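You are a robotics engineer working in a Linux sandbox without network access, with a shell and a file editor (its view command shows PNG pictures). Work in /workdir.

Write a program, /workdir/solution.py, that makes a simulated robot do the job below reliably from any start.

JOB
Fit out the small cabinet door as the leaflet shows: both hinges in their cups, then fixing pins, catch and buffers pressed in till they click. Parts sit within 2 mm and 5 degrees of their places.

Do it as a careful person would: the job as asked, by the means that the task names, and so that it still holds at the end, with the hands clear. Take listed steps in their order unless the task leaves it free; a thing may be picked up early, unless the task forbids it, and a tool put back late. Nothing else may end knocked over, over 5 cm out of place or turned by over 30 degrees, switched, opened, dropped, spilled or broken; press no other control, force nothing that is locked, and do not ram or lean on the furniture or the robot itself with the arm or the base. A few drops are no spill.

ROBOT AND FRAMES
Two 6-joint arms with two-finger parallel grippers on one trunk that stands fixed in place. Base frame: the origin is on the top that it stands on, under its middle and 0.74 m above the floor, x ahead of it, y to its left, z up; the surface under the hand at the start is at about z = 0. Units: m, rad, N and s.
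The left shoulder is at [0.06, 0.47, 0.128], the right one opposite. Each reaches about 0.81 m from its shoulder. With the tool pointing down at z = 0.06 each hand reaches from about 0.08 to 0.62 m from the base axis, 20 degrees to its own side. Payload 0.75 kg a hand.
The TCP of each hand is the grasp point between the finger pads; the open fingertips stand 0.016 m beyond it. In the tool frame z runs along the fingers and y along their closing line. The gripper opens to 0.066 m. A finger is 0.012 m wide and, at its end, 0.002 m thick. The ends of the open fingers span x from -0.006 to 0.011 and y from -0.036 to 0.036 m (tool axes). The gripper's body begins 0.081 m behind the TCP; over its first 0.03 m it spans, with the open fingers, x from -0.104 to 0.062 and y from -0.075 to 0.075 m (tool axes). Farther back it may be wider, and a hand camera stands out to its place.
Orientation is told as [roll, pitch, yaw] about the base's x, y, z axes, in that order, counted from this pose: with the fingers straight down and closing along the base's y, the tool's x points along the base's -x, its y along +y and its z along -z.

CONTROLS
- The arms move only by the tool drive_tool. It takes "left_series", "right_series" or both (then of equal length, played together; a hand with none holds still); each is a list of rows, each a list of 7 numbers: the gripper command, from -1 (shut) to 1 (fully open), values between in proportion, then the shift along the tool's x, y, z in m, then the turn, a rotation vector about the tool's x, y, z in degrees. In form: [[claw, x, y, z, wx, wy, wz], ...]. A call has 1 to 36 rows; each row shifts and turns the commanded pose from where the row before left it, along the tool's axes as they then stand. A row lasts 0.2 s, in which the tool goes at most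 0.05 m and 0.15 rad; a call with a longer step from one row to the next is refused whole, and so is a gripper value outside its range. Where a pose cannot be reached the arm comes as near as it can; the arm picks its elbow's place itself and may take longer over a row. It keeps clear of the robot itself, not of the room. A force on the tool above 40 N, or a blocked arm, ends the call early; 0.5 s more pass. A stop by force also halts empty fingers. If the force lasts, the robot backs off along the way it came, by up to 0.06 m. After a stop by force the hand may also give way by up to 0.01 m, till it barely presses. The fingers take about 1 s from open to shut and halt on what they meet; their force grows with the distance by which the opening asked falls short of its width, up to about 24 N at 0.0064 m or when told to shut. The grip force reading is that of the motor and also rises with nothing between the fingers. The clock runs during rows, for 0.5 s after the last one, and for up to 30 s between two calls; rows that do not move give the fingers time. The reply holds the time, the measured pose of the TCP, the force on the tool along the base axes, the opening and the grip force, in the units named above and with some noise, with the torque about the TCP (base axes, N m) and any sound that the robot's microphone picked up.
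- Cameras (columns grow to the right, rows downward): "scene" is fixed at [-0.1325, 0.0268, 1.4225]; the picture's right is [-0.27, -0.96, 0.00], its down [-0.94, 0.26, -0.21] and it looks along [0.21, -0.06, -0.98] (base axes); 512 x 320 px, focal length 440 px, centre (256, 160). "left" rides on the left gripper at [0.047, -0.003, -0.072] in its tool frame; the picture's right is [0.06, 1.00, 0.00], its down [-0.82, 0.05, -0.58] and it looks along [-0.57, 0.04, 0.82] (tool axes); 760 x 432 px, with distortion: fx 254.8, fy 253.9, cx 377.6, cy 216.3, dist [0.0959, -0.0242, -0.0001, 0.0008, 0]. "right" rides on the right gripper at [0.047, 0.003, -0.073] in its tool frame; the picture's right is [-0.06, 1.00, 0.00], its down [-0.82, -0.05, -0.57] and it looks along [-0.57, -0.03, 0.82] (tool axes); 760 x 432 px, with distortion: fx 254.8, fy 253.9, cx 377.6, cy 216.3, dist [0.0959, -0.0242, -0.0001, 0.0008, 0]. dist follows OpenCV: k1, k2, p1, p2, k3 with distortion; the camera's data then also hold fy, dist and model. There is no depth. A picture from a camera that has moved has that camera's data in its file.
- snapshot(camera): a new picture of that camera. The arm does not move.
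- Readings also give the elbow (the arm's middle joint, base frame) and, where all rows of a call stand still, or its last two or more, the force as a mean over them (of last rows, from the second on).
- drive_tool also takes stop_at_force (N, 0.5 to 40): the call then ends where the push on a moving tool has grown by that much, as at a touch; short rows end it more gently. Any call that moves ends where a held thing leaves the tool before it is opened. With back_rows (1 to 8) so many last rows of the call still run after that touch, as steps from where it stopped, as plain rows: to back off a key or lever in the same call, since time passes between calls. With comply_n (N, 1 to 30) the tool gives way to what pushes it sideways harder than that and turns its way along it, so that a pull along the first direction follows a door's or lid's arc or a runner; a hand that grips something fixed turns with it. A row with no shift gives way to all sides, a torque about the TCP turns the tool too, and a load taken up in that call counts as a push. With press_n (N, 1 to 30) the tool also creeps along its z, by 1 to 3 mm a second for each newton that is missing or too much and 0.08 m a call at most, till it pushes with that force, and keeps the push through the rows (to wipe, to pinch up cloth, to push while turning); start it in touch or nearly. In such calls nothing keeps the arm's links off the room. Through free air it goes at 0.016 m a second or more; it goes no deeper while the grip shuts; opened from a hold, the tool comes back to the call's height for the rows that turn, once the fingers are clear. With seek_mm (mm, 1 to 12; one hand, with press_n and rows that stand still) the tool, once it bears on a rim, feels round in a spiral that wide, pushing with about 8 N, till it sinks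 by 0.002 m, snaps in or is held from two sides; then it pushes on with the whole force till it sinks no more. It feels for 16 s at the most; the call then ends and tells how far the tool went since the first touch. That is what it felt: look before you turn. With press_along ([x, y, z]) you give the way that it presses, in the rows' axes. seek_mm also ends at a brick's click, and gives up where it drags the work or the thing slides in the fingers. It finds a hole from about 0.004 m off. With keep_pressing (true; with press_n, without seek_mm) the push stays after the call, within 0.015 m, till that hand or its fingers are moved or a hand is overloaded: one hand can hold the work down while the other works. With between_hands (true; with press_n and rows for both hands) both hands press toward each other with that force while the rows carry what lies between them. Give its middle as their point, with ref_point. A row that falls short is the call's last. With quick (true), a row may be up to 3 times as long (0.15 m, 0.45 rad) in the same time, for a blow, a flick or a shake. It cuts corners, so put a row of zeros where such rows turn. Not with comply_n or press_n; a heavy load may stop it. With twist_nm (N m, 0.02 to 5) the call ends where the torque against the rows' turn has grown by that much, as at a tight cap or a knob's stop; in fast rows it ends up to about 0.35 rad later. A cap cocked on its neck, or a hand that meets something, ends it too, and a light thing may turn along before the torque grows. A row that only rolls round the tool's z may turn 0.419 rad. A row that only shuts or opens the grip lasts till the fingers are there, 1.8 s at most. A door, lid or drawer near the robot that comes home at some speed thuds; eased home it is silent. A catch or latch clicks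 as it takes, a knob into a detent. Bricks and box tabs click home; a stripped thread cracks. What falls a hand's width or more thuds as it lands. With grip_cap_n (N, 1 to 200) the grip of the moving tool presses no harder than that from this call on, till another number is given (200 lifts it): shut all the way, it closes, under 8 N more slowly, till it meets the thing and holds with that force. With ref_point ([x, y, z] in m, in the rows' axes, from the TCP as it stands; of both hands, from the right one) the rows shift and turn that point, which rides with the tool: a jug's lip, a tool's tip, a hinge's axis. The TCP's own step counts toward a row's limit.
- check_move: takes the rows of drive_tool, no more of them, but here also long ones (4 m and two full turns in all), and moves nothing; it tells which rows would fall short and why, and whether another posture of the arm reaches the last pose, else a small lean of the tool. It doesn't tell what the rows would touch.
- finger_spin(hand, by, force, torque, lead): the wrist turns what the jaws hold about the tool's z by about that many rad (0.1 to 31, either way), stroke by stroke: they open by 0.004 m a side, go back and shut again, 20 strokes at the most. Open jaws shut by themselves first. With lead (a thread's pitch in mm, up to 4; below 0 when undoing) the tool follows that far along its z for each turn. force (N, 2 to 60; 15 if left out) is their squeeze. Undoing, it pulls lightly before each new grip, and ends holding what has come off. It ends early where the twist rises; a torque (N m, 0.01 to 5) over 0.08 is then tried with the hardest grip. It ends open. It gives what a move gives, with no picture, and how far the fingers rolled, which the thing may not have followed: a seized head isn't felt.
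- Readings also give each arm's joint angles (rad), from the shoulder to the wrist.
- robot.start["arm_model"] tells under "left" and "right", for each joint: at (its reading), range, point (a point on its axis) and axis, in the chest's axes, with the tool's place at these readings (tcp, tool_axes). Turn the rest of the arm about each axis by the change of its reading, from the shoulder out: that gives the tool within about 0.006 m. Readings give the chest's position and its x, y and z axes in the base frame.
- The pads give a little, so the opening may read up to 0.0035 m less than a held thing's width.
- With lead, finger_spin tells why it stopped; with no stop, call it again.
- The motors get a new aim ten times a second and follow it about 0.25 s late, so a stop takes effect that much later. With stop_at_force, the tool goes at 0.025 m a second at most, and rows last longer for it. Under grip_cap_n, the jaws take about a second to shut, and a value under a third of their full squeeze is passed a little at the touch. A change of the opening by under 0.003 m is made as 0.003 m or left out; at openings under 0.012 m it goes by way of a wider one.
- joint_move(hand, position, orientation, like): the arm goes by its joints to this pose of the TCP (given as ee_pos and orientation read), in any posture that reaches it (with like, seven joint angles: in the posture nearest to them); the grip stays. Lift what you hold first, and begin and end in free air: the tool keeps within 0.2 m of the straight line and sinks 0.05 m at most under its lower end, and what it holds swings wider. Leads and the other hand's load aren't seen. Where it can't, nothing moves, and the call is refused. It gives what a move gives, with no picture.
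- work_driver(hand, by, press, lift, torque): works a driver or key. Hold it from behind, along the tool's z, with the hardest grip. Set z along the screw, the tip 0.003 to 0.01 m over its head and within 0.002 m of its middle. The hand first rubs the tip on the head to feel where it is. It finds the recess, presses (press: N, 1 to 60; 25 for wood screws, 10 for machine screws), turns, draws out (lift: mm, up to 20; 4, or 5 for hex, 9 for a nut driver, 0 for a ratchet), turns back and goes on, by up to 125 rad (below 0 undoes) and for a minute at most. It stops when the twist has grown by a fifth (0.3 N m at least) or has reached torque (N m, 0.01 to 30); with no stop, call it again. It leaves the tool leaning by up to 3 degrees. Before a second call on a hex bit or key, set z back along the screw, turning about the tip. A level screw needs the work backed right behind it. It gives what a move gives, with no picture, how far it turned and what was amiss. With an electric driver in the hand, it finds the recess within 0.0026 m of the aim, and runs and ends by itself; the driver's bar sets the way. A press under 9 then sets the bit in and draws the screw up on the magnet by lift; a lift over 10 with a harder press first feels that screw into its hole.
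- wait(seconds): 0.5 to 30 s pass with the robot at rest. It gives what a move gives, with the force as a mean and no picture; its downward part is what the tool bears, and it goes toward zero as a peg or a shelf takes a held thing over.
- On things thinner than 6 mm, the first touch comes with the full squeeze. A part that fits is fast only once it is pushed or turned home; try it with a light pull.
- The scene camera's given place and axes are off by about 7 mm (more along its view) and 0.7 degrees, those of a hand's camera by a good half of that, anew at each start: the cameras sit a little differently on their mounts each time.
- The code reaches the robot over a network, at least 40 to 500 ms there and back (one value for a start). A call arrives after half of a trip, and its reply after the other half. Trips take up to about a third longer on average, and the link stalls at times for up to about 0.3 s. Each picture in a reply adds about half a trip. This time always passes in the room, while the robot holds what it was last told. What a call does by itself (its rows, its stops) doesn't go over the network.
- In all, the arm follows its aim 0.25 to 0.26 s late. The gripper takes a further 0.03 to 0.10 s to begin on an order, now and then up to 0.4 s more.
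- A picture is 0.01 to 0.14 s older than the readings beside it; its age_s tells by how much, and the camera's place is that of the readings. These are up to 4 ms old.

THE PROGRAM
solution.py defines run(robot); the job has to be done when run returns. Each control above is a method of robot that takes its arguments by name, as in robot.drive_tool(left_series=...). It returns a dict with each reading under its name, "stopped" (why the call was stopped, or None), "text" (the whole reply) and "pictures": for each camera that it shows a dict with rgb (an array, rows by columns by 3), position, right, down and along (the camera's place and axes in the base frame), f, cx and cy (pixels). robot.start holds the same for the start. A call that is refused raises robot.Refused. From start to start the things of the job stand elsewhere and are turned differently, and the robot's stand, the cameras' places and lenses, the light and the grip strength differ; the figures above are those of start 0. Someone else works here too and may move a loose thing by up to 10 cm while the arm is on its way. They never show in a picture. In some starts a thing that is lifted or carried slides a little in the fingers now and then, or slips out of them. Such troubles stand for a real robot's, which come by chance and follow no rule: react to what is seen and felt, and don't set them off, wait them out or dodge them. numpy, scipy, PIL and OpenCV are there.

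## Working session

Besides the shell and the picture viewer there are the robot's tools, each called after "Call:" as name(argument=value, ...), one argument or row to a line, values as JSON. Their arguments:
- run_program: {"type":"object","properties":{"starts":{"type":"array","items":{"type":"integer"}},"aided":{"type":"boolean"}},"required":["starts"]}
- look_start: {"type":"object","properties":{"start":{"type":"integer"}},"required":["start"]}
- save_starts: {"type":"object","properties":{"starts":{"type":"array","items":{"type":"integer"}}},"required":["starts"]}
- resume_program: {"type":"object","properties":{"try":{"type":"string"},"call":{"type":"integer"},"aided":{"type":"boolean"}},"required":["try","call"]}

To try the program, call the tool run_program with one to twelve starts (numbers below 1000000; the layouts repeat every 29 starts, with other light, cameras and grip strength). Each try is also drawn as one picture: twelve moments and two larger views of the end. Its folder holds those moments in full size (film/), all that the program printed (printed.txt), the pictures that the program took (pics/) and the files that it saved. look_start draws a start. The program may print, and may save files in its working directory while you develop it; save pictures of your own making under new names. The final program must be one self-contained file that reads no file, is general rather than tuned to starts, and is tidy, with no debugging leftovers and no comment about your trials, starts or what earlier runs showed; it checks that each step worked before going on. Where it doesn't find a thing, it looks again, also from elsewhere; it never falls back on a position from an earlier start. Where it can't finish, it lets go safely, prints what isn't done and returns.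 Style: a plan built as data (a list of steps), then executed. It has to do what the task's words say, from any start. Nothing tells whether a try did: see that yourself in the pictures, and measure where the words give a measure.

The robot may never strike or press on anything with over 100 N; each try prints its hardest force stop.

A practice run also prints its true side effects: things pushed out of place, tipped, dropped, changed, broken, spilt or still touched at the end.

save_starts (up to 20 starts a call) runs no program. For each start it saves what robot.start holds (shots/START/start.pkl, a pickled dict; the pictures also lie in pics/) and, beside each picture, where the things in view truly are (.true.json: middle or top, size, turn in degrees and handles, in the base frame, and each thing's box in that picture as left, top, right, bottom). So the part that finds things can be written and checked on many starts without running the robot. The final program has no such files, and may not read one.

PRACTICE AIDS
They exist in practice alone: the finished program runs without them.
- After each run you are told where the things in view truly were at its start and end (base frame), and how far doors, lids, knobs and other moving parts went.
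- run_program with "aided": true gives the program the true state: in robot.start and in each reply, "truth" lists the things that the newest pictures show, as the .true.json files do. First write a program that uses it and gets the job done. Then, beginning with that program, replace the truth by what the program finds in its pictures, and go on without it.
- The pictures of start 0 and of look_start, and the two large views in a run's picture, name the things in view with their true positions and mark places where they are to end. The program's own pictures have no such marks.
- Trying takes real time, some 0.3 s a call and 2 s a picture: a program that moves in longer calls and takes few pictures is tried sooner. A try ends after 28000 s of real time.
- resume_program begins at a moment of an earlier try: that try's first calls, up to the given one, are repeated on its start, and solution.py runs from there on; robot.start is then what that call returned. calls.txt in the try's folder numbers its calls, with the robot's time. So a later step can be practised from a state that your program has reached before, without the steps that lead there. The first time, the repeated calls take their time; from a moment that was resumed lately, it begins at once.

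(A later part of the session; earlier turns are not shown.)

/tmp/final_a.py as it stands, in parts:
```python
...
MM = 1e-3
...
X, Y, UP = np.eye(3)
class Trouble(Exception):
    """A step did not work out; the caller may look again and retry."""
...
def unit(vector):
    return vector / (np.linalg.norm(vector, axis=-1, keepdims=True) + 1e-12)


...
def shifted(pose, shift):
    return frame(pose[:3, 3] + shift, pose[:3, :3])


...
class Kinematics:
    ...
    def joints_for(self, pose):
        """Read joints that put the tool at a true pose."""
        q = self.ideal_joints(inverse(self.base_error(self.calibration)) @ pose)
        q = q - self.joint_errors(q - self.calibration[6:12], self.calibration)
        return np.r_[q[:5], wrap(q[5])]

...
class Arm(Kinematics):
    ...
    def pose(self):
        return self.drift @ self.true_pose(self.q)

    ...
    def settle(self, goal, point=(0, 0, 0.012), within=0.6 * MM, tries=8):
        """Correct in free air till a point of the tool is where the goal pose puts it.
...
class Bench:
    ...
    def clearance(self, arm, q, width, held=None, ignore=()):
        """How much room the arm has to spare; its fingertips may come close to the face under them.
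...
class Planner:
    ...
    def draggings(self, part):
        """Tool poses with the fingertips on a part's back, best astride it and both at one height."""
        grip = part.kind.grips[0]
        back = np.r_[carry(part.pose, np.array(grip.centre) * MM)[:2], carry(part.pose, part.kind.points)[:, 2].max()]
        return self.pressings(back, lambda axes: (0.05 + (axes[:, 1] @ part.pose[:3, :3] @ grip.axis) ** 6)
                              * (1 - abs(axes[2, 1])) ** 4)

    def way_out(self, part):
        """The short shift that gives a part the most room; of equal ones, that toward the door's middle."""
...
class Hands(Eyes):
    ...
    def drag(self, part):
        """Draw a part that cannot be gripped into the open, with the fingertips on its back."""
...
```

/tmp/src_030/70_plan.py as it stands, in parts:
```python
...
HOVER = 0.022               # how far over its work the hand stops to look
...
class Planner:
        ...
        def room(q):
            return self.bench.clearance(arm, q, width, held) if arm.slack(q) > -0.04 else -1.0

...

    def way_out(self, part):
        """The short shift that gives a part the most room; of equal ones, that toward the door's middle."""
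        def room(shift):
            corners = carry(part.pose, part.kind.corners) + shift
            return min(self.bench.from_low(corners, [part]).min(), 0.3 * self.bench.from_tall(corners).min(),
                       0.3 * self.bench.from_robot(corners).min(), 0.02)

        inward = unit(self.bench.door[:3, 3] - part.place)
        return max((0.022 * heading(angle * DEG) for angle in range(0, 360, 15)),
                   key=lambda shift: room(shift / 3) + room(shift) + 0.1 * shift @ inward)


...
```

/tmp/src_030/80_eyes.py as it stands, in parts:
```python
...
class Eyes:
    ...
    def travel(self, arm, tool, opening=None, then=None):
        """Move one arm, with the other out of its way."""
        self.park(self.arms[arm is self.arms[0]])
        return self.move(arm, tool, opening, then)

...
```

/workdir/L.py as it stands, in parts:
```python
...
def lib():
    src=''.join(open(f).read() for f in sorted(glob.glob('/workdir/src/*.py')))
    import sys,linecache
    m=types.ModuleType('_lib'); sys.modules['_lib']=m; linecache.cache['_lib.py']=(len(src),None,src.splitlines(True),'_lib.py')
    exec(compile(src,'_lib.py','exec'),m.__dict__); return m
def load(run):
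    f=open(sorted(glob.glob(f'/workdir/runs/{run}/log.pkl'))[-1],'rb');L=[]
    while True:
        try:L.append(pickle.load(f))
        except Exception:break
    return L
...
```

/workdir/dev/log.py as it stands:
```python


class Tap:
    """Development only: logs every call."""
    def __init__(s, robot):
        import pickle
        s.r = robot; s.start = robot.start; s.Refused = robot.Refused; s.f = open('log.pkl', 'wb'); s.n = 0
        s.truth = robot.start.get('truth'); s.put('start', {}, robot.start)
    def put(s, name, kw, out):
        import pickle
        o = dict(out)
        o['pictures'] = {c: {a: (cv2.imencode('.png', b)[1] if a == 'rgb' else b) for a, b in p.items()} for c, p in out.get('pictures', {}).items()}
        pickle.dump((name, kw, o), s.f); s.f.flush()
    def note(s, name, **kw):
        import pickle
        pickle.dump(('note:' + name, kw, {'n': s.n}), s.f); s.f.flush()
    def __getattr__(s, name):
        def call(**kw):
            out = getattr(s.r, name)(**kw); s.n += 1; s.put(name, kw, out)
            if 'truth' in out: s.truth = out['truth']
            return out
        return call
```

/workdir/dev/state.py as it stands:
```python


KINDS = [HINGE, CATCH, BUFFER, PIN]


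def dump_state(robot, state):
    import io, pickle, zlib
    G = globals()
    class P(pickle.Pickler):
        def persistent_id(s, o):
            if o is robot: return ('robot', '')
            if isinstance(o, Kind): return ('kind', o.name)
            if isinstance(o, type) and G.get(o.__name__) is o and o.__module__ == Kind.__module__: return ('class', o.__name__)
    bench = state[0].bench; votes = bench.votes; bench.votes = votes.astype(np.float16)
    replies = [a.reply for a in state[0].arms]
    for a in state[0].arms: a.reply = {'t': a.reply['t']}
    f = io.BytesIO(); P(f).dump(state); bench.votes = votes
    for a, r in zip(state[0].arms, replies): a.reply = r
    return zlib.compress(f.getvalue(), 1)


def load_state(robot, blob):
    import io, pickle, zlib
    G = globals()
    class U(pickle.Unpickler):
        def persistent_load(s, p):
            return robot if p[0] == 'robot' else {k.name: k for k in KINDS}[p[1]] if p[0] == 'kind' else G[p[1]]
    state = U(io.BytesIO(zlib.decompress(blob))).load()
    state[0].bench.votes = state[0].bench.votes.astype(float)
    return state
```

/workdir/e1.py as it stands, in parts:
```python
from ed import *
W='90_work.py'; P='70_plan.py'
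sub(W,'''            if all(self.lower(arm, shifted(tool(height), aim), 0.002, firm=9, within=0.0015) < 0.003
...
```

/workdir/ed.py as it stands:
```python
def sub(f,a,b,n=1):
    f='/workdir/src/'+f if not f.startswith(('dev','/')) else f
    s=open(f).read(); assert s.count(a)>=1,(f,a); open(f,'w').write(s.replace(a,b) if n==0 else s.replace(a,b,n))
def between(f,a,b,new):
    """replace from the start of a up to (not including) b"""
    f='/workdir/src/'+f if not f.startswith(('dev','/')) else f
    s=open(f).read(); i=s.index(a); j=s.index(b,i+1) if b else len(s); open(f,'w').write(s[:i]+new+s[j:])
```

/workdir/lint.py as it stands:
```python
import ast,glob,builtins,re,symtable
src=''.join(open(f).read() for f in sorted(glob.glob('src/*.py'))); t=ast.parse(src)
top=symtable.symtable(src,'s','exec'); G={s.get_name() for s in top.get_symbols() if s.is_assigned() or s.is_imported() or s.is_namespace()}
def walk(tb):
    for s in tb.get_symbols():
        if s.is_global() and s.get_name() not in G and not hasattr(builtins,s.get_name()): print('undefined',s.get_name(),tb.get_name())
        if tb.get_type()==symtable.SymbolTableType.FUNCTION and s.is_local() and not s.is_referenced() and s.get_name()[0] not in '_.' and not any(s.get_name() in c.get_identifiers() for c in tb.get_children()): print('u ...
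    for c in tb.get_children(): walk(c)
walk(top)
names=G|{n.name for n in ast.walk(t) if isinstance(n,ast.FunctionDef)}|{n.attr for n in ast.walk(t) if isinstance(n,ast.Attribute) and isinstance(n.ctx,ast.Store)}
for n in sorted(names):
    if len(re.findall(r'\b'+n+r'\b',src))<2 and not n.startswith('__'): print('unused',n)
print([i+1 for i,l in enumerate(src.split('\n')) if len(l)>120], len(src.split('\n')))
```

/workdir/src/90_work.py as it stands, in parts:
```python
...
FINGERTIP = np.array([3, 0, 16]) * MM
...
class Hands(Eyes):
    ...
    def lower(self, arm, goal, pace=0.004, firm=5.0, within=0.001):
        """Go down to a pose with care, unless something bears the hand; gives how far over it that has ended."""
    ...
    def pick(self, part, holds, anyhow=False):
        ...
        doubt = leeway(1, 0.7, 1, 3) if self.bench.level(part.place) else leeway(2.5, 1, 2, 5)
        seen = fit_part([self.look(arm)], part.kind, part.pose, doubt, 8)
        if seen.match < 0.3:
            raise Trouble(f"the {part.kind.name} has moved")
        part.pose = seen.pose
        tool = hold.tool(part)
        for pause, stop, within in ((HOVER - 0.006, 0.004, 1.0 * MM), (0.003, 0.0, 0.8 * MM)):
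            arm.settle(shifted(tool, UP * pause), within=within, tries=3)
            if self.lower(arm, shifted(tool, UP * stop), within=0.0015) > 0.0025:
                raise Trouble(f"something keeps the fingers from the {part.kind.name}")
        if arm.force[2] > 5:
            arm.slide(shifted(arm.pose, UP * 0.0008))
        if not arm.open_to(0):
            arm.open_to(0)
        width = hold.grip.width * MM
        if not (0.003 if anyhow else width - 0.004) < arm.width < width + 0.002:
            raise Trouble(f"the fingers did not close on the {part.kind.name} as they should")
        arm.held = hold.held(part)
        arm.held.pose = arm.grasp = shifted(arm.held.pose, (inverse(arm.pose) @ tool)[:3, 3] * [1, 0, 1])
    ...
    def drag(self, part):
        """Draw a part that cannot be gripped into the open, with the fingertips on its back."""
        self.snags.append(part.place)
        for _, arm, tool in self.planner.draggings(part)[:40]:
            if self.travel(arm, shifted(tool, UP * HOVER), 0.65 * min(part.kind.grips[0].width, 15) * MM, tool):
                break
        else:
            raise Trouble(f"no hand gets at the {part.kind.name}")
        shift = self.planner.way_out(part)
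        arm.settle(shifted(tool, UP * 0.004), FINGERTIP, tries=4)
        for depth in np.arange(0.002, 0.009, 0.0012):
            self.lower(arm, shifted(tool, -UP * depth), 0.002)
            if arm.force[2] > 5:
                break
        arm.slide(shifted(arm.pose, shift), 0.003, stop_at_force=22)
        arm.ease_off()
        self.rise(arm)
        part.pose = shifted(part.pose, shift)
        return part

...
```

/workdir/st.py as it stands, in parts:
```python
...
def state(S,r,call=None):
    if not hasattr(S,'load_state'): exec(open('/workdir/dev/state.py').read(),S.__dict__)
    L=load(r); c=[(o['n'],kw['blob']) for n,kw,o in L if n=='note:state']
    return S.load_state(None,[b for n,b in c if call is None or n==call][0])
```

```bash
cd /workdir && cat an51.py st.py resume.py mk.sh; sed -n 1,140p src/50_parts.py
```

```text
from st import *
S=lib()
for r,c in (('038_start79',516),('038_start50',None),('038_start21',None)):
    L=load(r); c=[o['n'] for n,kw,o in L if n=='note:state' and kw['step']=='fixing pin 4'][1]
    f,plan=state(S,r,c); b=f.bench
    for p in b.loose:
        if p.kind is S.PIN:
            print(r,c,p.place*1000,p.match,'rack dist along x:',[round(float(S.on_ground(b.from_racks,p.place[None]+[d/1000,0,0])[0])*1000,1) for d in (-10,-6,-3,0,6,20,30,40,50)])
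from L import *
def state(S,r,call=None):
    if not hasattr(S,'load_state'): exec(open('/workdir/dev/state.py').read(),S.__dict__)
    L=load(r); c=[(o['n'],kw['blob']) for n,kw,o in L if n=='note:state']
    return S.load_state(None,[b for n,b in c if call is None or n==call][0])
"""resume.py run call [steps]: builds solution.py to go on from the checkpoint at that call"""
from L import *
import sys,base64
L=load(sys.argv[1]); c=[(o['n'],kw) for n,kw,o in L if n=='note:state']; print([(n,kw['step']) for n,kw in c])
kw=[kw for n,kw in c if n==int(sys.argv[2])][0]
open('dev/blob.py','w').write('\nimport base64\nLAST = %s\nBLOB = base64.b64decode(%r)\n'%(sys.argv[3] if len(sys.argv)>3 else 9,base64.b64encode(kw['blob']).decode()))
os.system('./mk.sh dev/blob.py dev/resume.py')
#!/bin/sh
# dev build: library + logging (+ optional files); "final" builds the plain program
cd /workdir
if [ "$1" = final ]; then cat src/*.py > solution.py; else cat src/*.py dev/log.py dev/state.py "$@" dev/trace.py > solution.py; fi
python3 -c "import ast;ast.parse(open('solution.py').read())" && wc -l solution.py


# ---------------------------------------------------------------- the parts
# A part's axes: z runs up out of its hole, and the origin is in the face that it is seated on.

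@dataclass(eq=False)
class Grip:
    """Where the fingers can close on a part, in millimetres, and how well it holds there."""
    centre: tuple
    axis: np.ndarray
    width: float
    merit: float = 1.0


def round_grips(head, shaft, length, middle):
    """Grips on a round part that lies with its x up, given its diameters; the lesser ones are for tight places."""
    places = ((5.5, head, 1.0), (0, head, 0.45), (10.5, head, 0.4), (-9.5, shaft, 0.3))
    rolls = ((0, 1.0), (13, 0.6), (-13, 0.6), (24, 0.3), (-24, 0.3))
    across = [Grip((0, 0, z), heading((90 + roll) * DEG), width, merit * upright)
              for z, width, merit in places for roll, upright in rolls]
    along = [Grip((0, y, middle), rot(Y * roll * DEG) @ UP, length, merit * upright)
             for y, merit in ((0, 0.4), (2.5, 0.2), (-2.5, 0.2)) for roll, upright in rolls[:3]]
    skews = ((20, 5, head + 2.5, 0.25), (40, 4, head + 4, 0.15), (72, middle, length, 0.1))
    askew = [Grip((0, 0, z), rot(X * side * skew * DEG) @ Y, width, merit)
             for side in (1, -1) for skew, z, width, merit in skews]
    return across + along + askew


@dataclass(eq=False)
class Kind:
    name: str
    count: int              # how many the leaflet lists
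    solids: list            # convex pieces, as points
    rests: list             # the ways that it lies on a level face, as turns; the usual one first
    grips: list             # the first one is the one that it is fitted with
    leans: tuple            # the hand's lean in degrees when it takes the part to fit it
    proud: float = 0.0      # how far it stands out of its seat till it is pressed
    symmetry: int = 1       # in how many turns about its z it looks the same
    faces: list = None      # the pieces that show in a picture, where others mirror the table
    marks: list = ()        # round marks and holes on those faces
    colour: str = "grey"
    tone: tuple = (0, 9)    # how light it looks against the door's white

    def __post_init__(self):
        self.faces = self.faces or self.solids
        self.points = np.concatenate(self.solids)
        self.boxes = np.array([[solid.min(axis=0), solid.max(axis=0)] for solid in self.solids])
        self.corners = np.concatenate([block(*box.T / MM) for box in self.boxes])
        self.middle = (self.points.min(axis=0) + self.points.max(axis=0)) / 2
        self.radius = np.linalg.norm(self.points - self.middle, axis=1).max()
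        self.depth, self.top = -self.points[:, 2].min(), self.points[:, 2].max()

    def lying(self, place, yaw, rest=None):
        """The pose with its middle over a place on a level face."""
        axes = rot(UP * yaw) @ (self.rests[0] if rest is None else rest)
        lift = -np.min(self.points @ axes[2])
        return frame(place + UP * lift - (axes @ self.middle) * [1, 1, 0], axes)

    def righted(self, pose, up=UP):
        """Of the poses that look the same, the one whose x points most nearly up."""
        step = 2 * np.pi / self.symmetry
        return pose @ frame(axes=rot(UP * step * np.round(bearing(up @ pose[:3, :3]) / step)))

    def tipped(self, pose):
        """By how much a pose is turned about its y from the usual way to lie."""
        return wrap(bearing(pose[2, [2, 0]]) - bearing(self.rests[0][2, [2, 0]]))

    def odds(self, pose):
        """A factor that favours the usual way to lie over others that look about as good."""
        return 1 - 0.15 * ramp(abs(self.tipped(pose)), 8 * DEG, 60 * DEG)


def lying_over(*degrees):
    return [rot(-Y * angle * DEG) for angle in degrees]


FLANGE = np.concatenate([turned([(4.3, 0), (4.3, 2)], x, y, 12) for x in (-15.8, -6.4) for y in (-30.3, 30.3)])
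HINGE = Kind("hinge", 2, [turned([(17.5, -11.5), (17.5, 0)]), FLANGE, block((3.6, 55.4), (-8.1, 8.1), (4, 18.8))],
             rests=lying_over(0, -24),
             grips=[*(Grip((x, 0, 13), Y, 16.2, merit) for x, merit in ((23, 1.0), (36, 0.6), (48, 0.3))),
                    *(Grip((-11.1, y, 1), X, 18, 0.25) for y in (28, -28))],
             leans=(25, 19, 30, 12),
             faces=[block((3.6, 55.4), (-8.1, 8.1), [18.8]), FLANGE],
             marks=[turned([(3.6, 2)], -11, y) for y in (26, -26)] + [turned([(3.9, 18.8)], x) for x in (27.5, 45.4)])
PIN = Kind("pin", 4, [turned([(6, 0), (6, 9), (5.3, 10)]), turned([(3, 0), (3, -9.5), (1.1, -12.6)])],
           rests=lying_over(90, 180), grips=round_grips(12, 6, 22.6, -1.3), leans=(52, 49), proud=0.0065,
           symmetry=360, colour="black", tone=(0, 0.32))
BUFFER = Kind("buffer", 2, [turned([(7.5, 0), (7.5, 8.6), (4, 10.5)]), turned([(4, 0), (4, -7), (2.5, -9)])],
              rests=lying_over(90, 64, 180), grips=round_grips(15, 8, 19.5, 0.75), leans=(52, 49), proud=0.0025,
              symmetry=360, tone=(0.36, 0.85))
CATCH_CASE = [block((-8, 8), (-23, 23), (0, 12.4)),
              *(turned([(2.5, 0), (2.5, -7), (0.8, -10)], 0, y) for y in (16, -16))]
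CATCH = Kind("catch", 1, [*CATCH_CASE, block((-5, 5), (-14, 14), (12.4, 13.6))], rests=lying_over(90, 54, 180),
             grips=[Grip((0, 0, 7), Y, 46), Grip((0, 0, 6.8), UP, 13.6), Grip((0, 0, 6.2), X, 16),
                    Grip((0, 0, 1), Y, 46, 0.4), Grip((0, 0, 12), Y, 46, 0.4),
                    *(Grip((0, y, 1.8), UP, 23.6, 0.3) for y in (16, -16))],
             leans=(52, 49), proud=0.003, symmetry=2, faces=CATCH_CASE, colour="red")


@dataclass(eq=False)
class Part:
    kind: Kind
    pose: np.ndarray
    match: float = 0.0      # the share of its outline that the pictures bore out

    @property
    def place(self):
        return carry(self.pose, self.kind.middle)

    @property
    def bodies(self):
        return [carry(self.pose, solid) for solid in self.kind.solids]

    @property
    def bottom(self):
        return carry(self.pose, self.kind.points)[:, 2].min()


def hull(pixels):
    """Indices of the points on their convex outline, in the order that keeps it on the right."""
    return cv2.convexHull(np.float32(pixels), returnPoints=False)[:, 0]


def outline(view, kind, pose):
    """Points of a part that lie on an edge in the picture, and the edge's outward direction there."""
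    rings = [piece[hull(view.project(carry(pose, piece)))] for piece in [*kind.faces, *kind.marks]]
    corners = [view.project(carry(pose, ring)) for ring in rings]
    sides = [np.roll(ring, -1, axis=0) - ring for ring in corners]
    normals = [unit(side[:, ::-1] * [1, -1]) for side in sides]
    points, across = [], []
    for index, ring in enumerate(rings):
        lengths = np.r_[0, np.cumsum(np.linalg.norm(sides[index], axis=1))]
        count = int(np.clip(lengths[-1] / 2.5, 8, 90))
        at = np.interp((np.arange(count) + 0.5) / count * lengths[-1], lengths, np.arange(len(lengths)))
        first, share = np.minimum(at.astype(int), len(ring) - 1), at[:, None] % 1
        spots = ring[first] * (1 - share) + np.roll(ring, -1, axis=0)[first] * share
        beyond = view.project(carry(pose, spots)) + normals[index][first]
        shown = np.ones(count, bool)
        for other in range(len(kind.faces) if index < len(kind.faces) else 0):
            depth = np.einsum("nmi,mi->nm", beyond[:, None] - corners[other], normals[other]).max(axis=1)
```

```bash
cd /workdir && cp -r src /tmp/src_035 && grep -n "def finger_points" -A14 src/*.py && grep -n "def travel" -A45 src/80_eyes.py && cat > an52.py <<'E'
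from st import *
S=lib(); np.set_printoptions(precision=2,suppress=True,linewidth=150)
for r in ('038_start79','038_start50','038_start21'):
    L=load(r); c=[o['n'] for n,kw,o in L if n=='note:state' and kw['step']=='fixing pin 4'][1]
    f,plan=state(S,r,c); b=f.bench
    for p in b.loose:
        if p.kind is S.PIN and p.match>0.5:
            print(r,c,p.place*1000,p.match,'axis',p.pose[:3,2],'way',f.planner.way_out(p)*1000)
            for sc,arm,tool in f.planner.draggings(p)[:5]:
                q=arm.joints_for(tool)
                print('  ',round(sc,3),arm.side,'y',tool[:3,1],'z',tool[:3,2],[round(1000*b.clearance(arm,q,w,ignore=[p]),1) for w in (0,0.004,0.0078)])
E
python3 an52.py
```

```text
src/30_view.py:18:def finger_points(width, side, depths, across=2):
src/30_view.py-19-    """Points on both faces of a finger at the given tool z (mm)."""
src/30_view.py-20-    return (shut_finger(depths, across) + Y * width / 2) * [1, side, 1]
src/30_view.py-21-
src/30_view.py-22-
src/30_view.py-23-def camera_pose(picture):
src/30_view.py-24-    left, _, right = np.linalg.svd(np.array([picture["right"], picture["down"], picture["along"]]).T)
src/30_view.py-25-    return frame(picture["position"], left @ right)
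src/30_view.py-26-
src/30_view.py-27-
src/30_view.py-28-class View:
src/30_view.py-29-    """A hand camera's picture with the pose that it was taken from."""
src/30_view.py-30-
src/30_view.py-31-    def __init__(self, picture, pose, q, mount, width, white=(1, 1, 1)):
src/30_view.py-32-        self.rgb = (picture["rgb"] / white).astype(np.float32)
68:    def travel(self, arm, tool, opening=None, then=None):
69-        """Move one arm, with the other out of its way."""
70-        self.park(self.arms[arm is self.arms[0]])
71-        return self.move(arm, tool, opening, then)
72-
73-    def calibrate(self):
74-        """Find the door, and from views of it how each arm and its camera differ from their readings."""
75-        for arm in self.arms:
76-            self.park(arm)
77-        door = None
78-        for arm in self.arms:
79-            door = self.study_door(arm, door)
80-            self.park(arm)
81-            if len(arm.sightings) < 5:
82-                raise Trouble(f"the {arm.side} hand's camera cannot make out the door")
83-        self.bench = Bench(self.anchor(door), self.arms)
84-        self.planner = Planner(self.bench, self.arms)
85-
86-    def study_door(self, arm, door):
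87-        """Let one hand sight the door from many poses, again where that failed; gives the door's pose."""
88-        poses, whites = list(CALIBRATION_POSES), []
89-        for pose in 2 * poses:
90-            place, azimuth, lean, side, roll = pose
91-            axes = tool_axes(-arm.outward * azimuth * DEG, lean * DEG, arm.outward * side * DEG)
92-            tool = frame(np.array(place) * [1, arm.outward, 1], axes @ rot(UP * arm.outward * roll * DEG))
93-            if door is not None:
94-                tool = shifted(tool, (door[:3, 3] - X * 0.3) * [0.6, 0.5, 0])
95-            nearer = (arm.joints_for(shifted(tool, k * np.array([-3, 10 * arm.outward, 0]) * MM)) for k in range(12))
96-            goal = next((q for q in nearer if arm.slack(q) > 0.02), None)
97-            if pose not in poses or goal is None:
98-                continue
99-            arm.follow(arm.joint_line(arm.q, goal))
100-            if not arm.sightings:
101-                arm.white = colour_cast(arm.snapshot().rgb * arm.white, 0.2)
102-            view = arm.snapshot()
103-            if not arm.sightings:
104-                seen, share = rough_door(view)
105-                if share < 0.4:
106-                    continue
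107-                door = seen if door is None else door
108-                view.pose = door @ inverse(seen) @ view.pose
109-            doubt = (8 * MM, 2.5 * DEG) if len(arm.sightings) < 3 else (4 * MM, 1.5 * DEG)
110-            view.pose, information, count = sight_door(view, door, *doubt)
111-            if count > 50:
112-                poses.remove(pose)
113-                arm.learn(view, information)
038_start79 601 [ 215.98 -330.89    6.  ] 0.6111268401145935 axis [ 0.08 -1.   -0.  ] way [21.25  5.69  0.  ]
   0.437 right y [ 1. -0.  0.] z [-0. -0. -1.] [np.float64(1.4), np.float64(-0.0), np.float64(-1.9)]
   0.437 right y [-1.  0.  0.] z [ 0.  0. -1.] [np.float64(1.4), np.float64(-0.0), np.float64(-1.9)]
   0.322 right y [-0.97 -0.26  0.  ] z [-0.05  0.2  -0.98] [np.float64(0.1), np.float64(-0.7), np.float64(-1.4)]
   0.322 right y [0.97 0.26 0.  ] z [-0.05  0.2  -0.98] [np.float64(0.1), np.float64(-0.7), np.float64(-1.4)]
   0.316 right y [-1.  0.  0.] z [ 0.    0.21 -0.98] [np.float64(1.1), np.float64(0.0), np.float64(-1.9)]
038_start50 608 [ 215.33 -330.68    6.07] 0.6277316808700562 axis [ 0.13 -0.99 -0.  ] way [21.25  5.69  0.  ]
   0.68 right y [-1.  0.  0.] z [ 0.  0. -1.] [np.float64(2.8), np.float64(1.2), np.float64(-0.2)]
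   0.68 right y [ 1. -0.  0.] z [-0. -0. -1.] [np.float64(2.8), np.float64(1.2), np.float64(-0.2)]
   0.51 right y [-1.  0.  0.] z [-0.   -0.21 -0.98] [np.float64(2.7), np.float64(0.9), np.float64(-0.2)]
   0.51 right y [ 1. -0.  0.] z [-0.   -0.21 -0.98] [np.float64(2.7), np.float64(0.9), np.float64(-0.2)]
   0.51 right y [-1.  0.  0.] z [ 0.    0.21 -0.98] [np.float64(2.7), np.float64(0.9), np.float64(-0.2)]
038_start21 588 [268.32  20.28  24.  ] 1.0 axis [ 0.12  0.99 -0.  ] way [19.05 11.    0.  ]
   1.008 left y [-1.  0.  0.] z [ 0.  0. -1.] [np.float64(16.0), np.float64(16.0), np.float64(16.0)]
   1.008 right y [-1.  0.  0.] z [ 0.  0. -1.] [np.float64(16.0), np.float64(16.0), np.float64(16.0)]
   1.008 left y [ 1. -0.  0.] z [-0. -0. -1.] [np.float64(16.0), np.float64(16.0), np.float64(16.0)]
   1.008 right y [ 1. -0.  0.] z [-0. -0. -1.] [np.float64(16.0), np.float64(16.0), np.float64(16.0)]
   0.99 left y [-0.97  0.26  0.  ] z [ 0.  0. -1.] [np.float64(16.0), np.float64(16.0), np.float64(16.0)]
```

```bash
cd /workdir && grep -n -i "drag\|stop\|pin 4" runs/038_start79/trace.txt | cut -c1-220 | tail -40; grep -i "rack" runs/038_start79/*.txt | cut -c1-260 | head -5
```

```text
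487: 516    849  fit(fixing pin 4, <9:hinge 1>)
511: 523    862    drag(pin@[216.0 -330.8 6.0] m0.69 yaw-268 zx[1.0, -0.0, 0.0])
513: 523    862     draggings(pin@[216.0 -330.8 6.0] m0.69 yaw-268 zx[1.0, -0.0, 0.0]) -> <82:<3:0.4064 right[223.5 -335.3 74.1] w66.0 F[2.9, 1.0, 0.5]>> 0.4s
516: 530    886      drive 4 False right[215.2 -340.6 34.2] w9.2 F[-3.2, -3.1, 10.8] ['stopped in row 3 (right hand): the force on the tool passed its limit at 41 N (the readings are from after the stop); the commanded p
518: 532    889      drive 6 False right[215.8 -340.5 34.3] w10.8 F[-5.7, -3.1, 18.0] ['stopped in row 5 (right hand): the force on the tool passed its limit at 58 N (the readings are from after the stop); the commanded 
520: 534    893    drag -> pin@[237.3 -325.1 6.0] m0.69 yaw-268 zx[1.0, -0.0, 0.0] 
544: 542    908    drag(pin@[216.2 -331.0 6.0] m0.65 yaw-267 zx[1.0, -0.0, -0.0])
546: 542    908     draggings(pin@[216.2 -331.0 6.0] m0.65 yaw-267 zx[1.0, -0.0, -0.0]) -> <73:<3:0.4406 right[222.2 -334.1 71.0] w66.0 F[-2.1, 0.1, -0.7]>> 0.3s
549: 549    932      drive 4 False right[216.9 -341.6 34.2] w7.9 F[-2.3, -3.1, 11.0] ['stopped in row 3 (right hand): the force on the tool passed its limit at 40 N (the readings are from after the stop); the commanded p
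551: 551    935      drive 6 False right[216.9 -341.5 34.3] w7.9 F[-3.2, -3.4, 11.7] ['stopped in row 4 (right hand): the force on the tool passed its limit at 44 N (the readings are from after the stop); the commanded p
553: 553    939    drag -> pin@[237.4 -325.3 6.0] m0.65 yaw-267 zx[1.0, -0.0, -0.0] 
574: 561    954    drag(pin@[216.1 -331.0 6.0] m0.59 yaw-267 zx[1.0, 0.0, -0.0])
576: 561    954     draggings(pin@[216.1 -331.0 6.0] m0.59 yaw-267 zx[1.0, 0.0, -0.0]) -> <71:<3:0.4421 right[224.2 -334.9 71.6] w65.5 F[-0.5, 0.0, -0.5]>> 0.4s
579: 568    971      drive 4 False right[215.9 -341.1 34.0] w9.2 F[-3.4, -3.4, 10.8] ['stopped in row 3 (right hand): the force on the tool passed its limit at 42 N (the readings are from after the stop); the commanded p
581: 570    974      drive 6 False right[215.9 -341.1 34.0] w8.9 F[-3.4, -1.2, 8.0] ['stopped in row 5 (right hand): the force on the tool passed its limit at 47 N (the readings are from after the stop); the commanded po
583: 572    978    drag -> pin@[237.3 -325.3 6.0] m0.59 yaw-267 zx[1.0, 0.0, -0.0] 
605: 580    993    drag(pin@[216.3 -331.3 6.0] m0.63 yaw-268 zx[1.0, 0.0, -0.0])
607: 580    993     draggings(pin@[216.3 -331.3 6.0] m0.63 yaw-268 zx[1.0, 0.0, -0.0]) -> <74:<3:0.4491 right[223.6 -335.2 72.0] w65.8 F[-1.7, -0.1, 0.8]>> 0.2s
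610: 588   1018      drive 4 False right[216.4 -341.2 34.2] w9.5 F[-2.3, -3.2, 10.6] ['stopped in row 3 (right hand): the force on the tool passed its limit at 42 N (the readings are from after the stop); the commanded p
612: 589   1020      drive 6 False right[216.2 -341.2 34.3] w9.0 F[-1.0, -1.2, 7.8] ["stopped in row 5 (right hand): the force on the tool changed by as much as was asked; the commanded pose now lies on the row's line, a
614: 591   1023    drag -> pin@[237.5 -325.6 6.0] m0.63 yaw-268 zx[1.0, 0.0, -0.0] 
635: 601   1044  fit(fixing pin 4, <9:hinge 1>)
647: 609   1054  fit(fixing pin 4, <9:hinge 1>)
674: 675   1140    drag(pin@[215.7 -330.6 6.0] m0.73 yaw-264 zx[1.0, -0.0, -0.0])
676: 675   1140     draggings(pin@[215.7 -330.6 6.0] m0.73 yaw-264 zx[1.0, -0.0, -0.0]) -> <34:<3:0.7239 right[220.3 -335.8 73.6] w66.0 F[2.1, 0.5, 0.9]>> 0.1s
679: 683   1165      drive 4 False right[216.8 -341.0 34.1] w9.0 F[-2.8, -3.7, 12.2] ['stopped in row 3 (right hand): the force on the tool passed its limit at 40 N (the readings are from after the stop); the commanded p
681: 684   1166      drive 6 False right[216.6 -341.1 34.1] w8.5 F[-0.1, -1.2, 8.4] ["stopped in row 5 (right hand): the force on the tool changed by as much as was asked; the commanded pose now lies on the row's line, a
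683: 686   1170    drag -> pin@[236.9 -324.9 6.0] m0.73 yaw-264 zx[1.0, -0.0, -0.0] 
704: 693   1179    drag(pin@[215.1 -331.0 6.0] m0.60 yaw-261 zx[1.0, 0.0, -0.0])
706: 693   1179     draggings(pin@[215.1 -331.0 6.0] m0.60 yaw-261 zx[1.0, 0.0, -0.0]) -> <42:<3:0.6574 right[214.1 -325.2 72.7] w65.8 F[-1.7, -2.9, -0.1]>> 0.2s
711: 701   1192    drag -> pin@[236.4 -325.3 6.0] m0.60 yaw-261 zx[1.0, 0.0, -0.0] 
```

```bash
cd /workdir && for d in runs/029_* runs/032_* runs/033_* runs/034_* runs/038_*; do n=$(grep -c " drag(" $d/trace.txt 2>/dev/null); [ "$n" != 0 ] && echo "$d $n $(grep ' drag(' $d/trace.txt | head -2 | sed 's/.*drag(//' | cut -c1-34 | tr '\n' ' ')"; done; cat ed.py
```

```text
runs/029_start5806 8 pin@[1.8 -58.9 -1.0] m0.55 yaw-108 pin@[4.2 -60.9 6.0] m0.50 yaw-108  
runs/029_start5809 1 pin@[399.5 36.0 6.0] m0.66 yaw-207 
runs/032_start5813 1 pin@[114.8 -360.5 8.6] m0.86 yaw-2 
runs/033_start11608 2 buffer@[272.4 -37.6 27.8] m0.97 ya buffer@[274.9 -18.1 27.8] m1.00 ya 
runs/038_start21 3 pin@[216.4 -330.4 6.0] m0.63 yaw-2 pin@[216.0 -330.4 6.0] m0.51 yaw-2 
runs/038_start50 6 pin@[217.5 -336.6 11.3] m0.43 yaw- pin@[214.6 -330.8 6.0] m0.55 yaw-2 
runs/038_start79 6 pin@[216.0 -330.8 6.0] m0.69 yaw-2 pin@[216.2 -331.0 6.0] m0.65 yaw-2 
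def sub(f,a,b,n=1):
    f='/workdir/src/'+f if not f.startswith(('dev','/')) else f
    s=open(f).read(); assert s.count(a)>=1,(f,a); open(f,'w').write(s.replace(a,b) if n==0 else s.replace(a,b,n))
def between(f,a,b,new):
    """replace from the start of a up to (not including) b"""
    f='/workdir/src/'+f if not f.startswith(('dev','/')) else f
    s=open(f).read(); i=s.index(a); j=s.index(b,i+1) if b else len(s); open(f,'w').write(s[:i]+new+s[j:])
```

```bash
cd /workdir && cat > e90.py <<'E'
from ed import *
sub('70_plan.py','''    def way_out(self, part):''','''    def straddle(self, arm, tool, part):
        """How far to open the fingertips on a part's back: less, where that gives them room."""
        def merit(width):
            return min(self.bench.clearance(arm, arm.joints_for(tool), width, ignore=[part]), 0.001) + 0.05 * width

        return max(np.array([0.65, 0.5, 0.35]) * min(part.kind.grips[0].width, 15) * MM, key=merit)

    def way_out(self, part):''')
between('90_work.py','''            if self.travel(arm, shifted(tool, UP * HOVER), 0.65''','''        for depth in np.arange(0.002, 0.009''','''            if self.travel(arm, shifted(tool, UP * HOVER), self.planner.straddle(arm, tool, part), tool):
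                break
        else:
            raise Trouble(f"no hand gets at the {part.kind.name}")
        shift = self.planner.way_out(part)
        for aside in np.outer((0, 0.0012, 0.0024), unit(shift)):
            arm.settle(shifted(tool, aside + UP * 0.012), FINGERTIP, tries=4)
            if self.lower(arm, shifted(tool, aside + UP * 0.0025), within=0.0015) < 0.0022:
                break
        else:
            raise Trouble(f"something keeps the fingers from the {part.kind.name}")
        tool = shifted(tool, aside)
        arm.settle(shifted(tool, UP * 0.0025), FINGERTIP, within=0.8 * MM, tries=3)
''')
sub('90_work.py','''within=0.0015) > 0.0025:
                raise Trouble(f"something keeps the fingers from the {part.kind.name}")
        if arm.force''','''within=0.0015) > (0.0045 if anyhow else 0.0025):
                raise Trouble(f"something keeps the fingers from the {part.kind.name}")
        if arm.force''')
E
python3 e90.py && diff -r /tmp/src_035 src; sed -n 1,66p src/80_eyes.py; grep -n "drag\|pick(\|something" runs/038_start49/trace.txt | cut -c1-200 | head -30
```

```text
diff -r /tmp/src_035/70_plan.py src/70_plan.py
179a180,186
>     def straddle(self, arm, tool, part):
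>         """How far to open the fingertips on a part's back: less, where that gives them room."""
>         def merit(width):
>             return min(self.bench.clearance(arm, arm.joints_for(tool), width, ignore=[part]), 0.001) + 0.05 * width
> 
>         return max(np.array([0.65, 0.5, 0.35]) * min(part.kind.grips[0].width, 15) * MM, key=merit)
> 
diff -r /tmp/src_035/90_work.py src/90_work.py
86c86
<             if self.lower(arm, shifted(tool, UP * stop), within=0.0015) > 0.0025:
---
>             if self.lower(arm, shifted(tool, UP * stop), within=0.0015) > (0.0045 if anyhow else 0.0025):
106c106
<             if self.travel(arm, shifted(tool, UP * HOVER), 0.65 * min(part.kind.grips[0].width, 15) * MM, tool):
---
>             if self.travel(arm, shifted(tool, UP * HOVER), self.planner.straddle(arm, tool, part), tool):
111c111,118
<         arm.settle(shifted(tool, UP * 0.004), FINGERTIP, tries=4)
---
>         for aside in np.outer((0, 0.0012, 0.0024), unit(shift)):
>             arm.settle(shifted(tool, aside + UP * 0.012), FINGERTIP, tries=4)
>             if self.lower(arm, shifted(tool, aside + UP * 0.0025), within=0.0015) < 0.0022:
>                 break
>         else:
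>             raise Trouble(f"something keeps the fingers from the {part.kind.name}")
>         tool = shifted(tool, aside)
>         arm.settle(shifted(tool, UP * 0.0025), FINGERTIP, within=0.8 * MM, tries=3)


# ---------------------------------------------------------------- moving and looking

# Poses from which the left hand sights the door to calibrate itself; the right one mirrors them.
# Each is a place, then azimuth, lean, side lean and roll in degrees.
CALIBRATION_POSES = [((0.25, 0.17, 0.22), 50, 0, 0, 0), ((0.27, 0.08, 0.13), 62, -12, 0, 0),
                     ((0.25, 0.04, 0.12), 60, 30, 0, 0), ((0.30, 0.05, 0.13), 60, 0, 0, -70),
                     ((0.24, 0.04, 0.13), 60, 10, -25, 40), ((0.30, 0.05, 0.13), 55, 10, 25, 0),
                     ((0.27, -0.02, 0.15), 60, 35, 0, 150), ((0.27, 0.02, 0.11), 60, 15, 0, -120)]
# Places that each hand looks at to survey its half of the table: distance from its shoulder, degrees inward.
SURVEY_PLACES = [(0.28, 5), (0.17, 15), (0.17, 80), (0.28, 45), (0.28, 85), (0.40, 82), (0.52, 76),
                 (0.40, 45), (0.50, 32), (0.52, 8), (0.40, 8)]
DOOR_WHITE = block(np.linspace(-70, 50, 7), np.linspace(-100, 100, 9), [0])


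class Eyes:
    """Takes the hands around the bench and keeps track of what their cameras show."""

    def __init__(self, robot):
        self.arms = [Arm(robot, side) for side in ("left", "right")]
        self.bench = self.planner = None
        self.surveys = 0

    def park(self, arm):
        """Take an arm to its own side, high over the table; from a tight place it first edges out."""
        goal = frame([0.30, arm.outward * 0.40, 0.23], tool_axes(-arm.outward * 10 * DEG))
        if np.linalg.norm(twist_between(goal, arm.pose)) < 0.1:
            return
        if self.bench is None:
            arm.follow(arm.joint_line(arm.q, arm.joints_at(goal)))
            return
        for _ in range(4):
            if self.move(arm, goal):
                return
            arm.slide(shifted(arm.pose, 0.025 * unit((goal - arm.pose)[:3, 3] + 0.2 * UP)))
        raise Trouble(f"the {arm.side} arm finds no way back")

    def move(self, arm, tool, opening=None, then=None):
        """Go to a pose, from which another can be reached; False where there is no such way."""
        opening = arm.opening if opening is None else opening
        goals = [arm.joints_for(pose) for pose in (tool, tool if then is None else then)]
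        if min(map(arm.slack, goals)) < -0.02:
            return False
        width = arm.width if arm.held else min(opening, arm.width)
        for path in itertools.islice(self.planner.routes(arm, goals[0], width, arm.held), 0, 9, 3):
            if opening < arm.opening - 0.003:
                arm.open_to(opening)
            anywhere, at_end = arm.objections(path + goals[1:])
            if at_end:
                return False
            if not anywhere:
                break
        else:
            return False
        arm.drift, arm.opening = np.eye(4), min(opening, arm.opening)
        arrived = arm.follow(path)
        off = np.linalg.norm((tool - arm.pose)[:3, 3])
        if not arrived and off > 0.015:
            raise Trouble(f"the {arm.side} arm was stopped on its way")
        if off > 0.005:
            arm.slide(tool)
        if opening > arm.opening:
            arm.open_to(opening)
            return then is None or not arm.objections(goals[1:])[0]
        return True
32: 115    177   pick(hinge@[121.7 215.3 14.7] m0.55 yaw-77 zx[-0.01, 0.0, 1.0], <0:>)
36: 115    177    pick(hinge@[121.7 215.3 14.7] m0.55 yaw-77 zx[-0.01, 0.0, 1.0], <34:hold(left (23, 0, 13) w16.2 f1 l12 g6.5)>)
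71: 144    217   pick(hinge@[325.6 -28.2 33.2] m0.76 yaw-1 zx[0.0, -0.0, 1.0], <4:hold(left (23, 0, 13) w16.2 f1 l25 g6.5)>)
127: 207    286   pick(hinge@[336.9 259.7 15.1] m0.52 yaw52 zx[-0.24, 0.04, 0.97], <0:>)
131: 207    286    pick(hinge@[336.9 259.7 15.1] m0.52 yaw52 zx[-0.24, 0.04, 0.97], <20:hold(left (23, 0, 13) w16.2 f1 l0 g6.5)>)
166: 234    320   pick(hinge@[326.1 -27.2 33.2] m0.74 yaw30 zx[-0.0, 0.0, 1.0], <4:hold(right (23, 0, 13) w16.2 f1 l25 g6.5)>)
241: 329    439   pick(pin@[148.1 -99.8 6.0] m0.61 yaw-231 zx[1.0, 0.0, 0.0], <0:>)
245: 329    439    pick(pin@[148.1 -99.8 6.0] m0.61 yaw-231 zx[1.0, 0.0, 0.0], <47:hold(right (0, 0, 5.5) w12 f1 l24 g6.5)>)
275: 355    468   pick(pin@[326.7 -20.8 24.0] m1.00 yaw-256 zx[1.0, 0.0, -0.0], <2:hold(right (0, 0, 5.5) w12 f1 l52 g6.5)>)
330: 412    541   pick(pin@[442.0 -329.1 9.2] m0.69 yaw23 zx[1.0, -0.0, 0.05], <0:>)
334: 412    541    pick(pin@[442.0 -329.1 9.2] m0.69 yaw23 zx[1.0, -0.0, 0.05], <69:hold(right (0, 0, 5.5) w12 f1 l12 g6.5)>)
363: 433    566   pick(pin@[320.3 -22.9 24.0] m1.00 yaw-255 zx[1.0, -0.0, -0.0], <2:hold(right (0, 0, 5.5) w12 f1 l52 g6.5)>)
428: 499    651   pick(pin@[402.1 -455.5 6.1] m0.55 yaw-244 zx[1.0, 0.0, 0.0], <0:>)
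432: 499    651    pick(pin@[402.1 -455.5 6.1] m0.55 yaw-244 zx[1.0, 0.0, 0.0], <46:hold(right (0, 0, 5.5) w12 f-1 l0 g6.5)>)
440: 507    661    !! pick something keeps the fingers from the pin
441: 507    661   !! stage something keeps the fingers from the pin
442: 507    661  !! fit something keeps the fingers from the pin
468: 520    677   pick(pin@[460.0 -280.0 6.0] m0.78 yaw-150 zx[1.0, 0.0, -0.0], <0:>)
472: 520    677    pick(pin@[460.0 -280.0 6.0] m0.78 yaw-150 zx[1.0, 0.0, -0.0], <52:hold(right (0, 0, 5.5) w12 f-1 l0 g6.5)>)
502: 546    710   pick(pin@[324.1 -21.2 24.0] m1.00 yaw-256 zx[1.0, 0.0, -0.0], <2:hold(right (0, 0, 5.5) w12 f1 l52 g6.5)>)
579: 619    796   pick(pin@[402.0 -453.8 9.4] m0.64 yaw-249 zx[1.0, 0.01, 0.04], <0:>)
583: 619    796    pick(pin@[402.0 -453.8 9.4] m0.64 yaw-249 zx[1.0, 0.01, 0.04], <16:hold(right (0, 0, 5.5) w12 f1 l0 g6.5)>)
613: 644    830   pick(pin@[326.1 -19.3 24.0] m1.00 yaw-90 zx[1.0, -0.0, -0.0], <2:hold(left (0, 0, 5.5) w12 f1 l52 g6.5)>)
680: 716    925   pick(catch@[212.5 -524.8 8.0] m0.59 yaw-265 zx[1.0, 0.0, -0.0], <0:>)
684: 716    925    pick(catch@[212.5 -524.8 8.0] m0.59 yaw-265 zx[1.0, 0.0, -0.0], <29:hold(right (0, 0, 6.8) w13.6 f1 l12 g6.5)>)
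693: 727    944    !! pick something keeps the fingers from the catch
694: 727    944   !! stage something keeps the fingers from the catch
695: 727    944  !! fit something keeps the fingers from the catch
715: 737    961   pick(catch@[213.9 -533.2 11.0] m0.85 yaw-86 zx[1.0, 0.01, 0.01], <0:>)
719: 737    961    pick(catch@[213.9 -533.2 11.0] m0.85 yaw-86 zx[1.0, 0.01, 0.01], <29:hold(right (0, 0, 6.8) w13.6 f-1 l12 g6.5)>)
```

```bash
cd /workdir && sed -i 's/for w in (0,0.004,0.0078)\])/for w in (0,0.004,0.0078)],f.planner.straddle(arm,tool,p))/' an52.py && ./mk.sh && python3 an52.py | cut -c1-170 | head -14; python3 lint.py | tail -2
```

```text
2137 solution.py
038_start79 601 [ 215.98 -330.89    6.  ] 0.6111268401145935 axis [ 0.08 -1.   -0.  ] way [21.25  5.69  0.  ]
   0.437 right y [ 1. -0.  0.] z [-0. -0. -1.] [np.float64(1.4), np.float64(-0.0), np.float64(-1.9)] 0.0042
   0.437 right y [-1.  0.  0.] z [ 0.  0. -1.] [np.float64(1.4), np.float64(-0.0), np.float64(-1.9)] 0.0042
   0.322 right y [-0.97 -0.26  0.  ] z [-0.05  0.2  -0.98] [np.float64(0.1), np.float64(-0.7), np.float64(-1.4)] 0.0042
   0.322 right y [0.97 0.26 0.  ] z [-0.05  0.2  -0.98] [np.float64(0.1), np.float64(-0.7), np.float64(-1.4)] 0.0042
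   0.316 right y [-1.  0.  0.] z [ 0.    0.21 -0.98] [np.float64(1.1), np.float64(0.0), np.float64(-1.9)] 0.0042
038_start50 608 [ 215.33 -330.68    6.07] 0.6277316808700562 axis [ 0.13 -0.99 -0.  ] way [21.25  5.69  0.  ]
   0.68 right y [-1.  0.  0.] z [ 0.  0. -1.] [np.float64(2.8), np.float64(1.2), np.float64(-0.2)] 0.0042
   0.68 right y [ 1. -0.  0.] z [-0. -0. -1.] [np.float64(2.8), np.float64(1.2), np.float64(-0.2)] 0.0042
   0.51 right y [-1.  0.  0.] z [-0.   -0.21 -0.98] [np.float64(2.7), np.float64(0.9), np.float64(-0.2)] 0.0042
   0.51 right y [ 1. -0.  0.] z [-0.   -0.21 -0.98] [np.float64(2.7), np.float64(0.9), np.float64(-0.2)] 0.0042
   0.51 right y [-1.  0.  0.] z [ 0.    0.21 -0.98] [np.float64(2.7), np.float64(0.9), np.float64(-0.2)] 0.0042
038_start21 588 [268.32  20.28  24.  ] 1.0 axis [ 0.12  0.99 -0.  ] way [19.05 11.    0.  ]
   1.008 left y [-1.  0.  0.] z [ 0.  0. -1.] [np.float64(16.0), np.float64(16.0), np.float64(16.0)] 0.0078000000000000005
unused run
[] 1968
```

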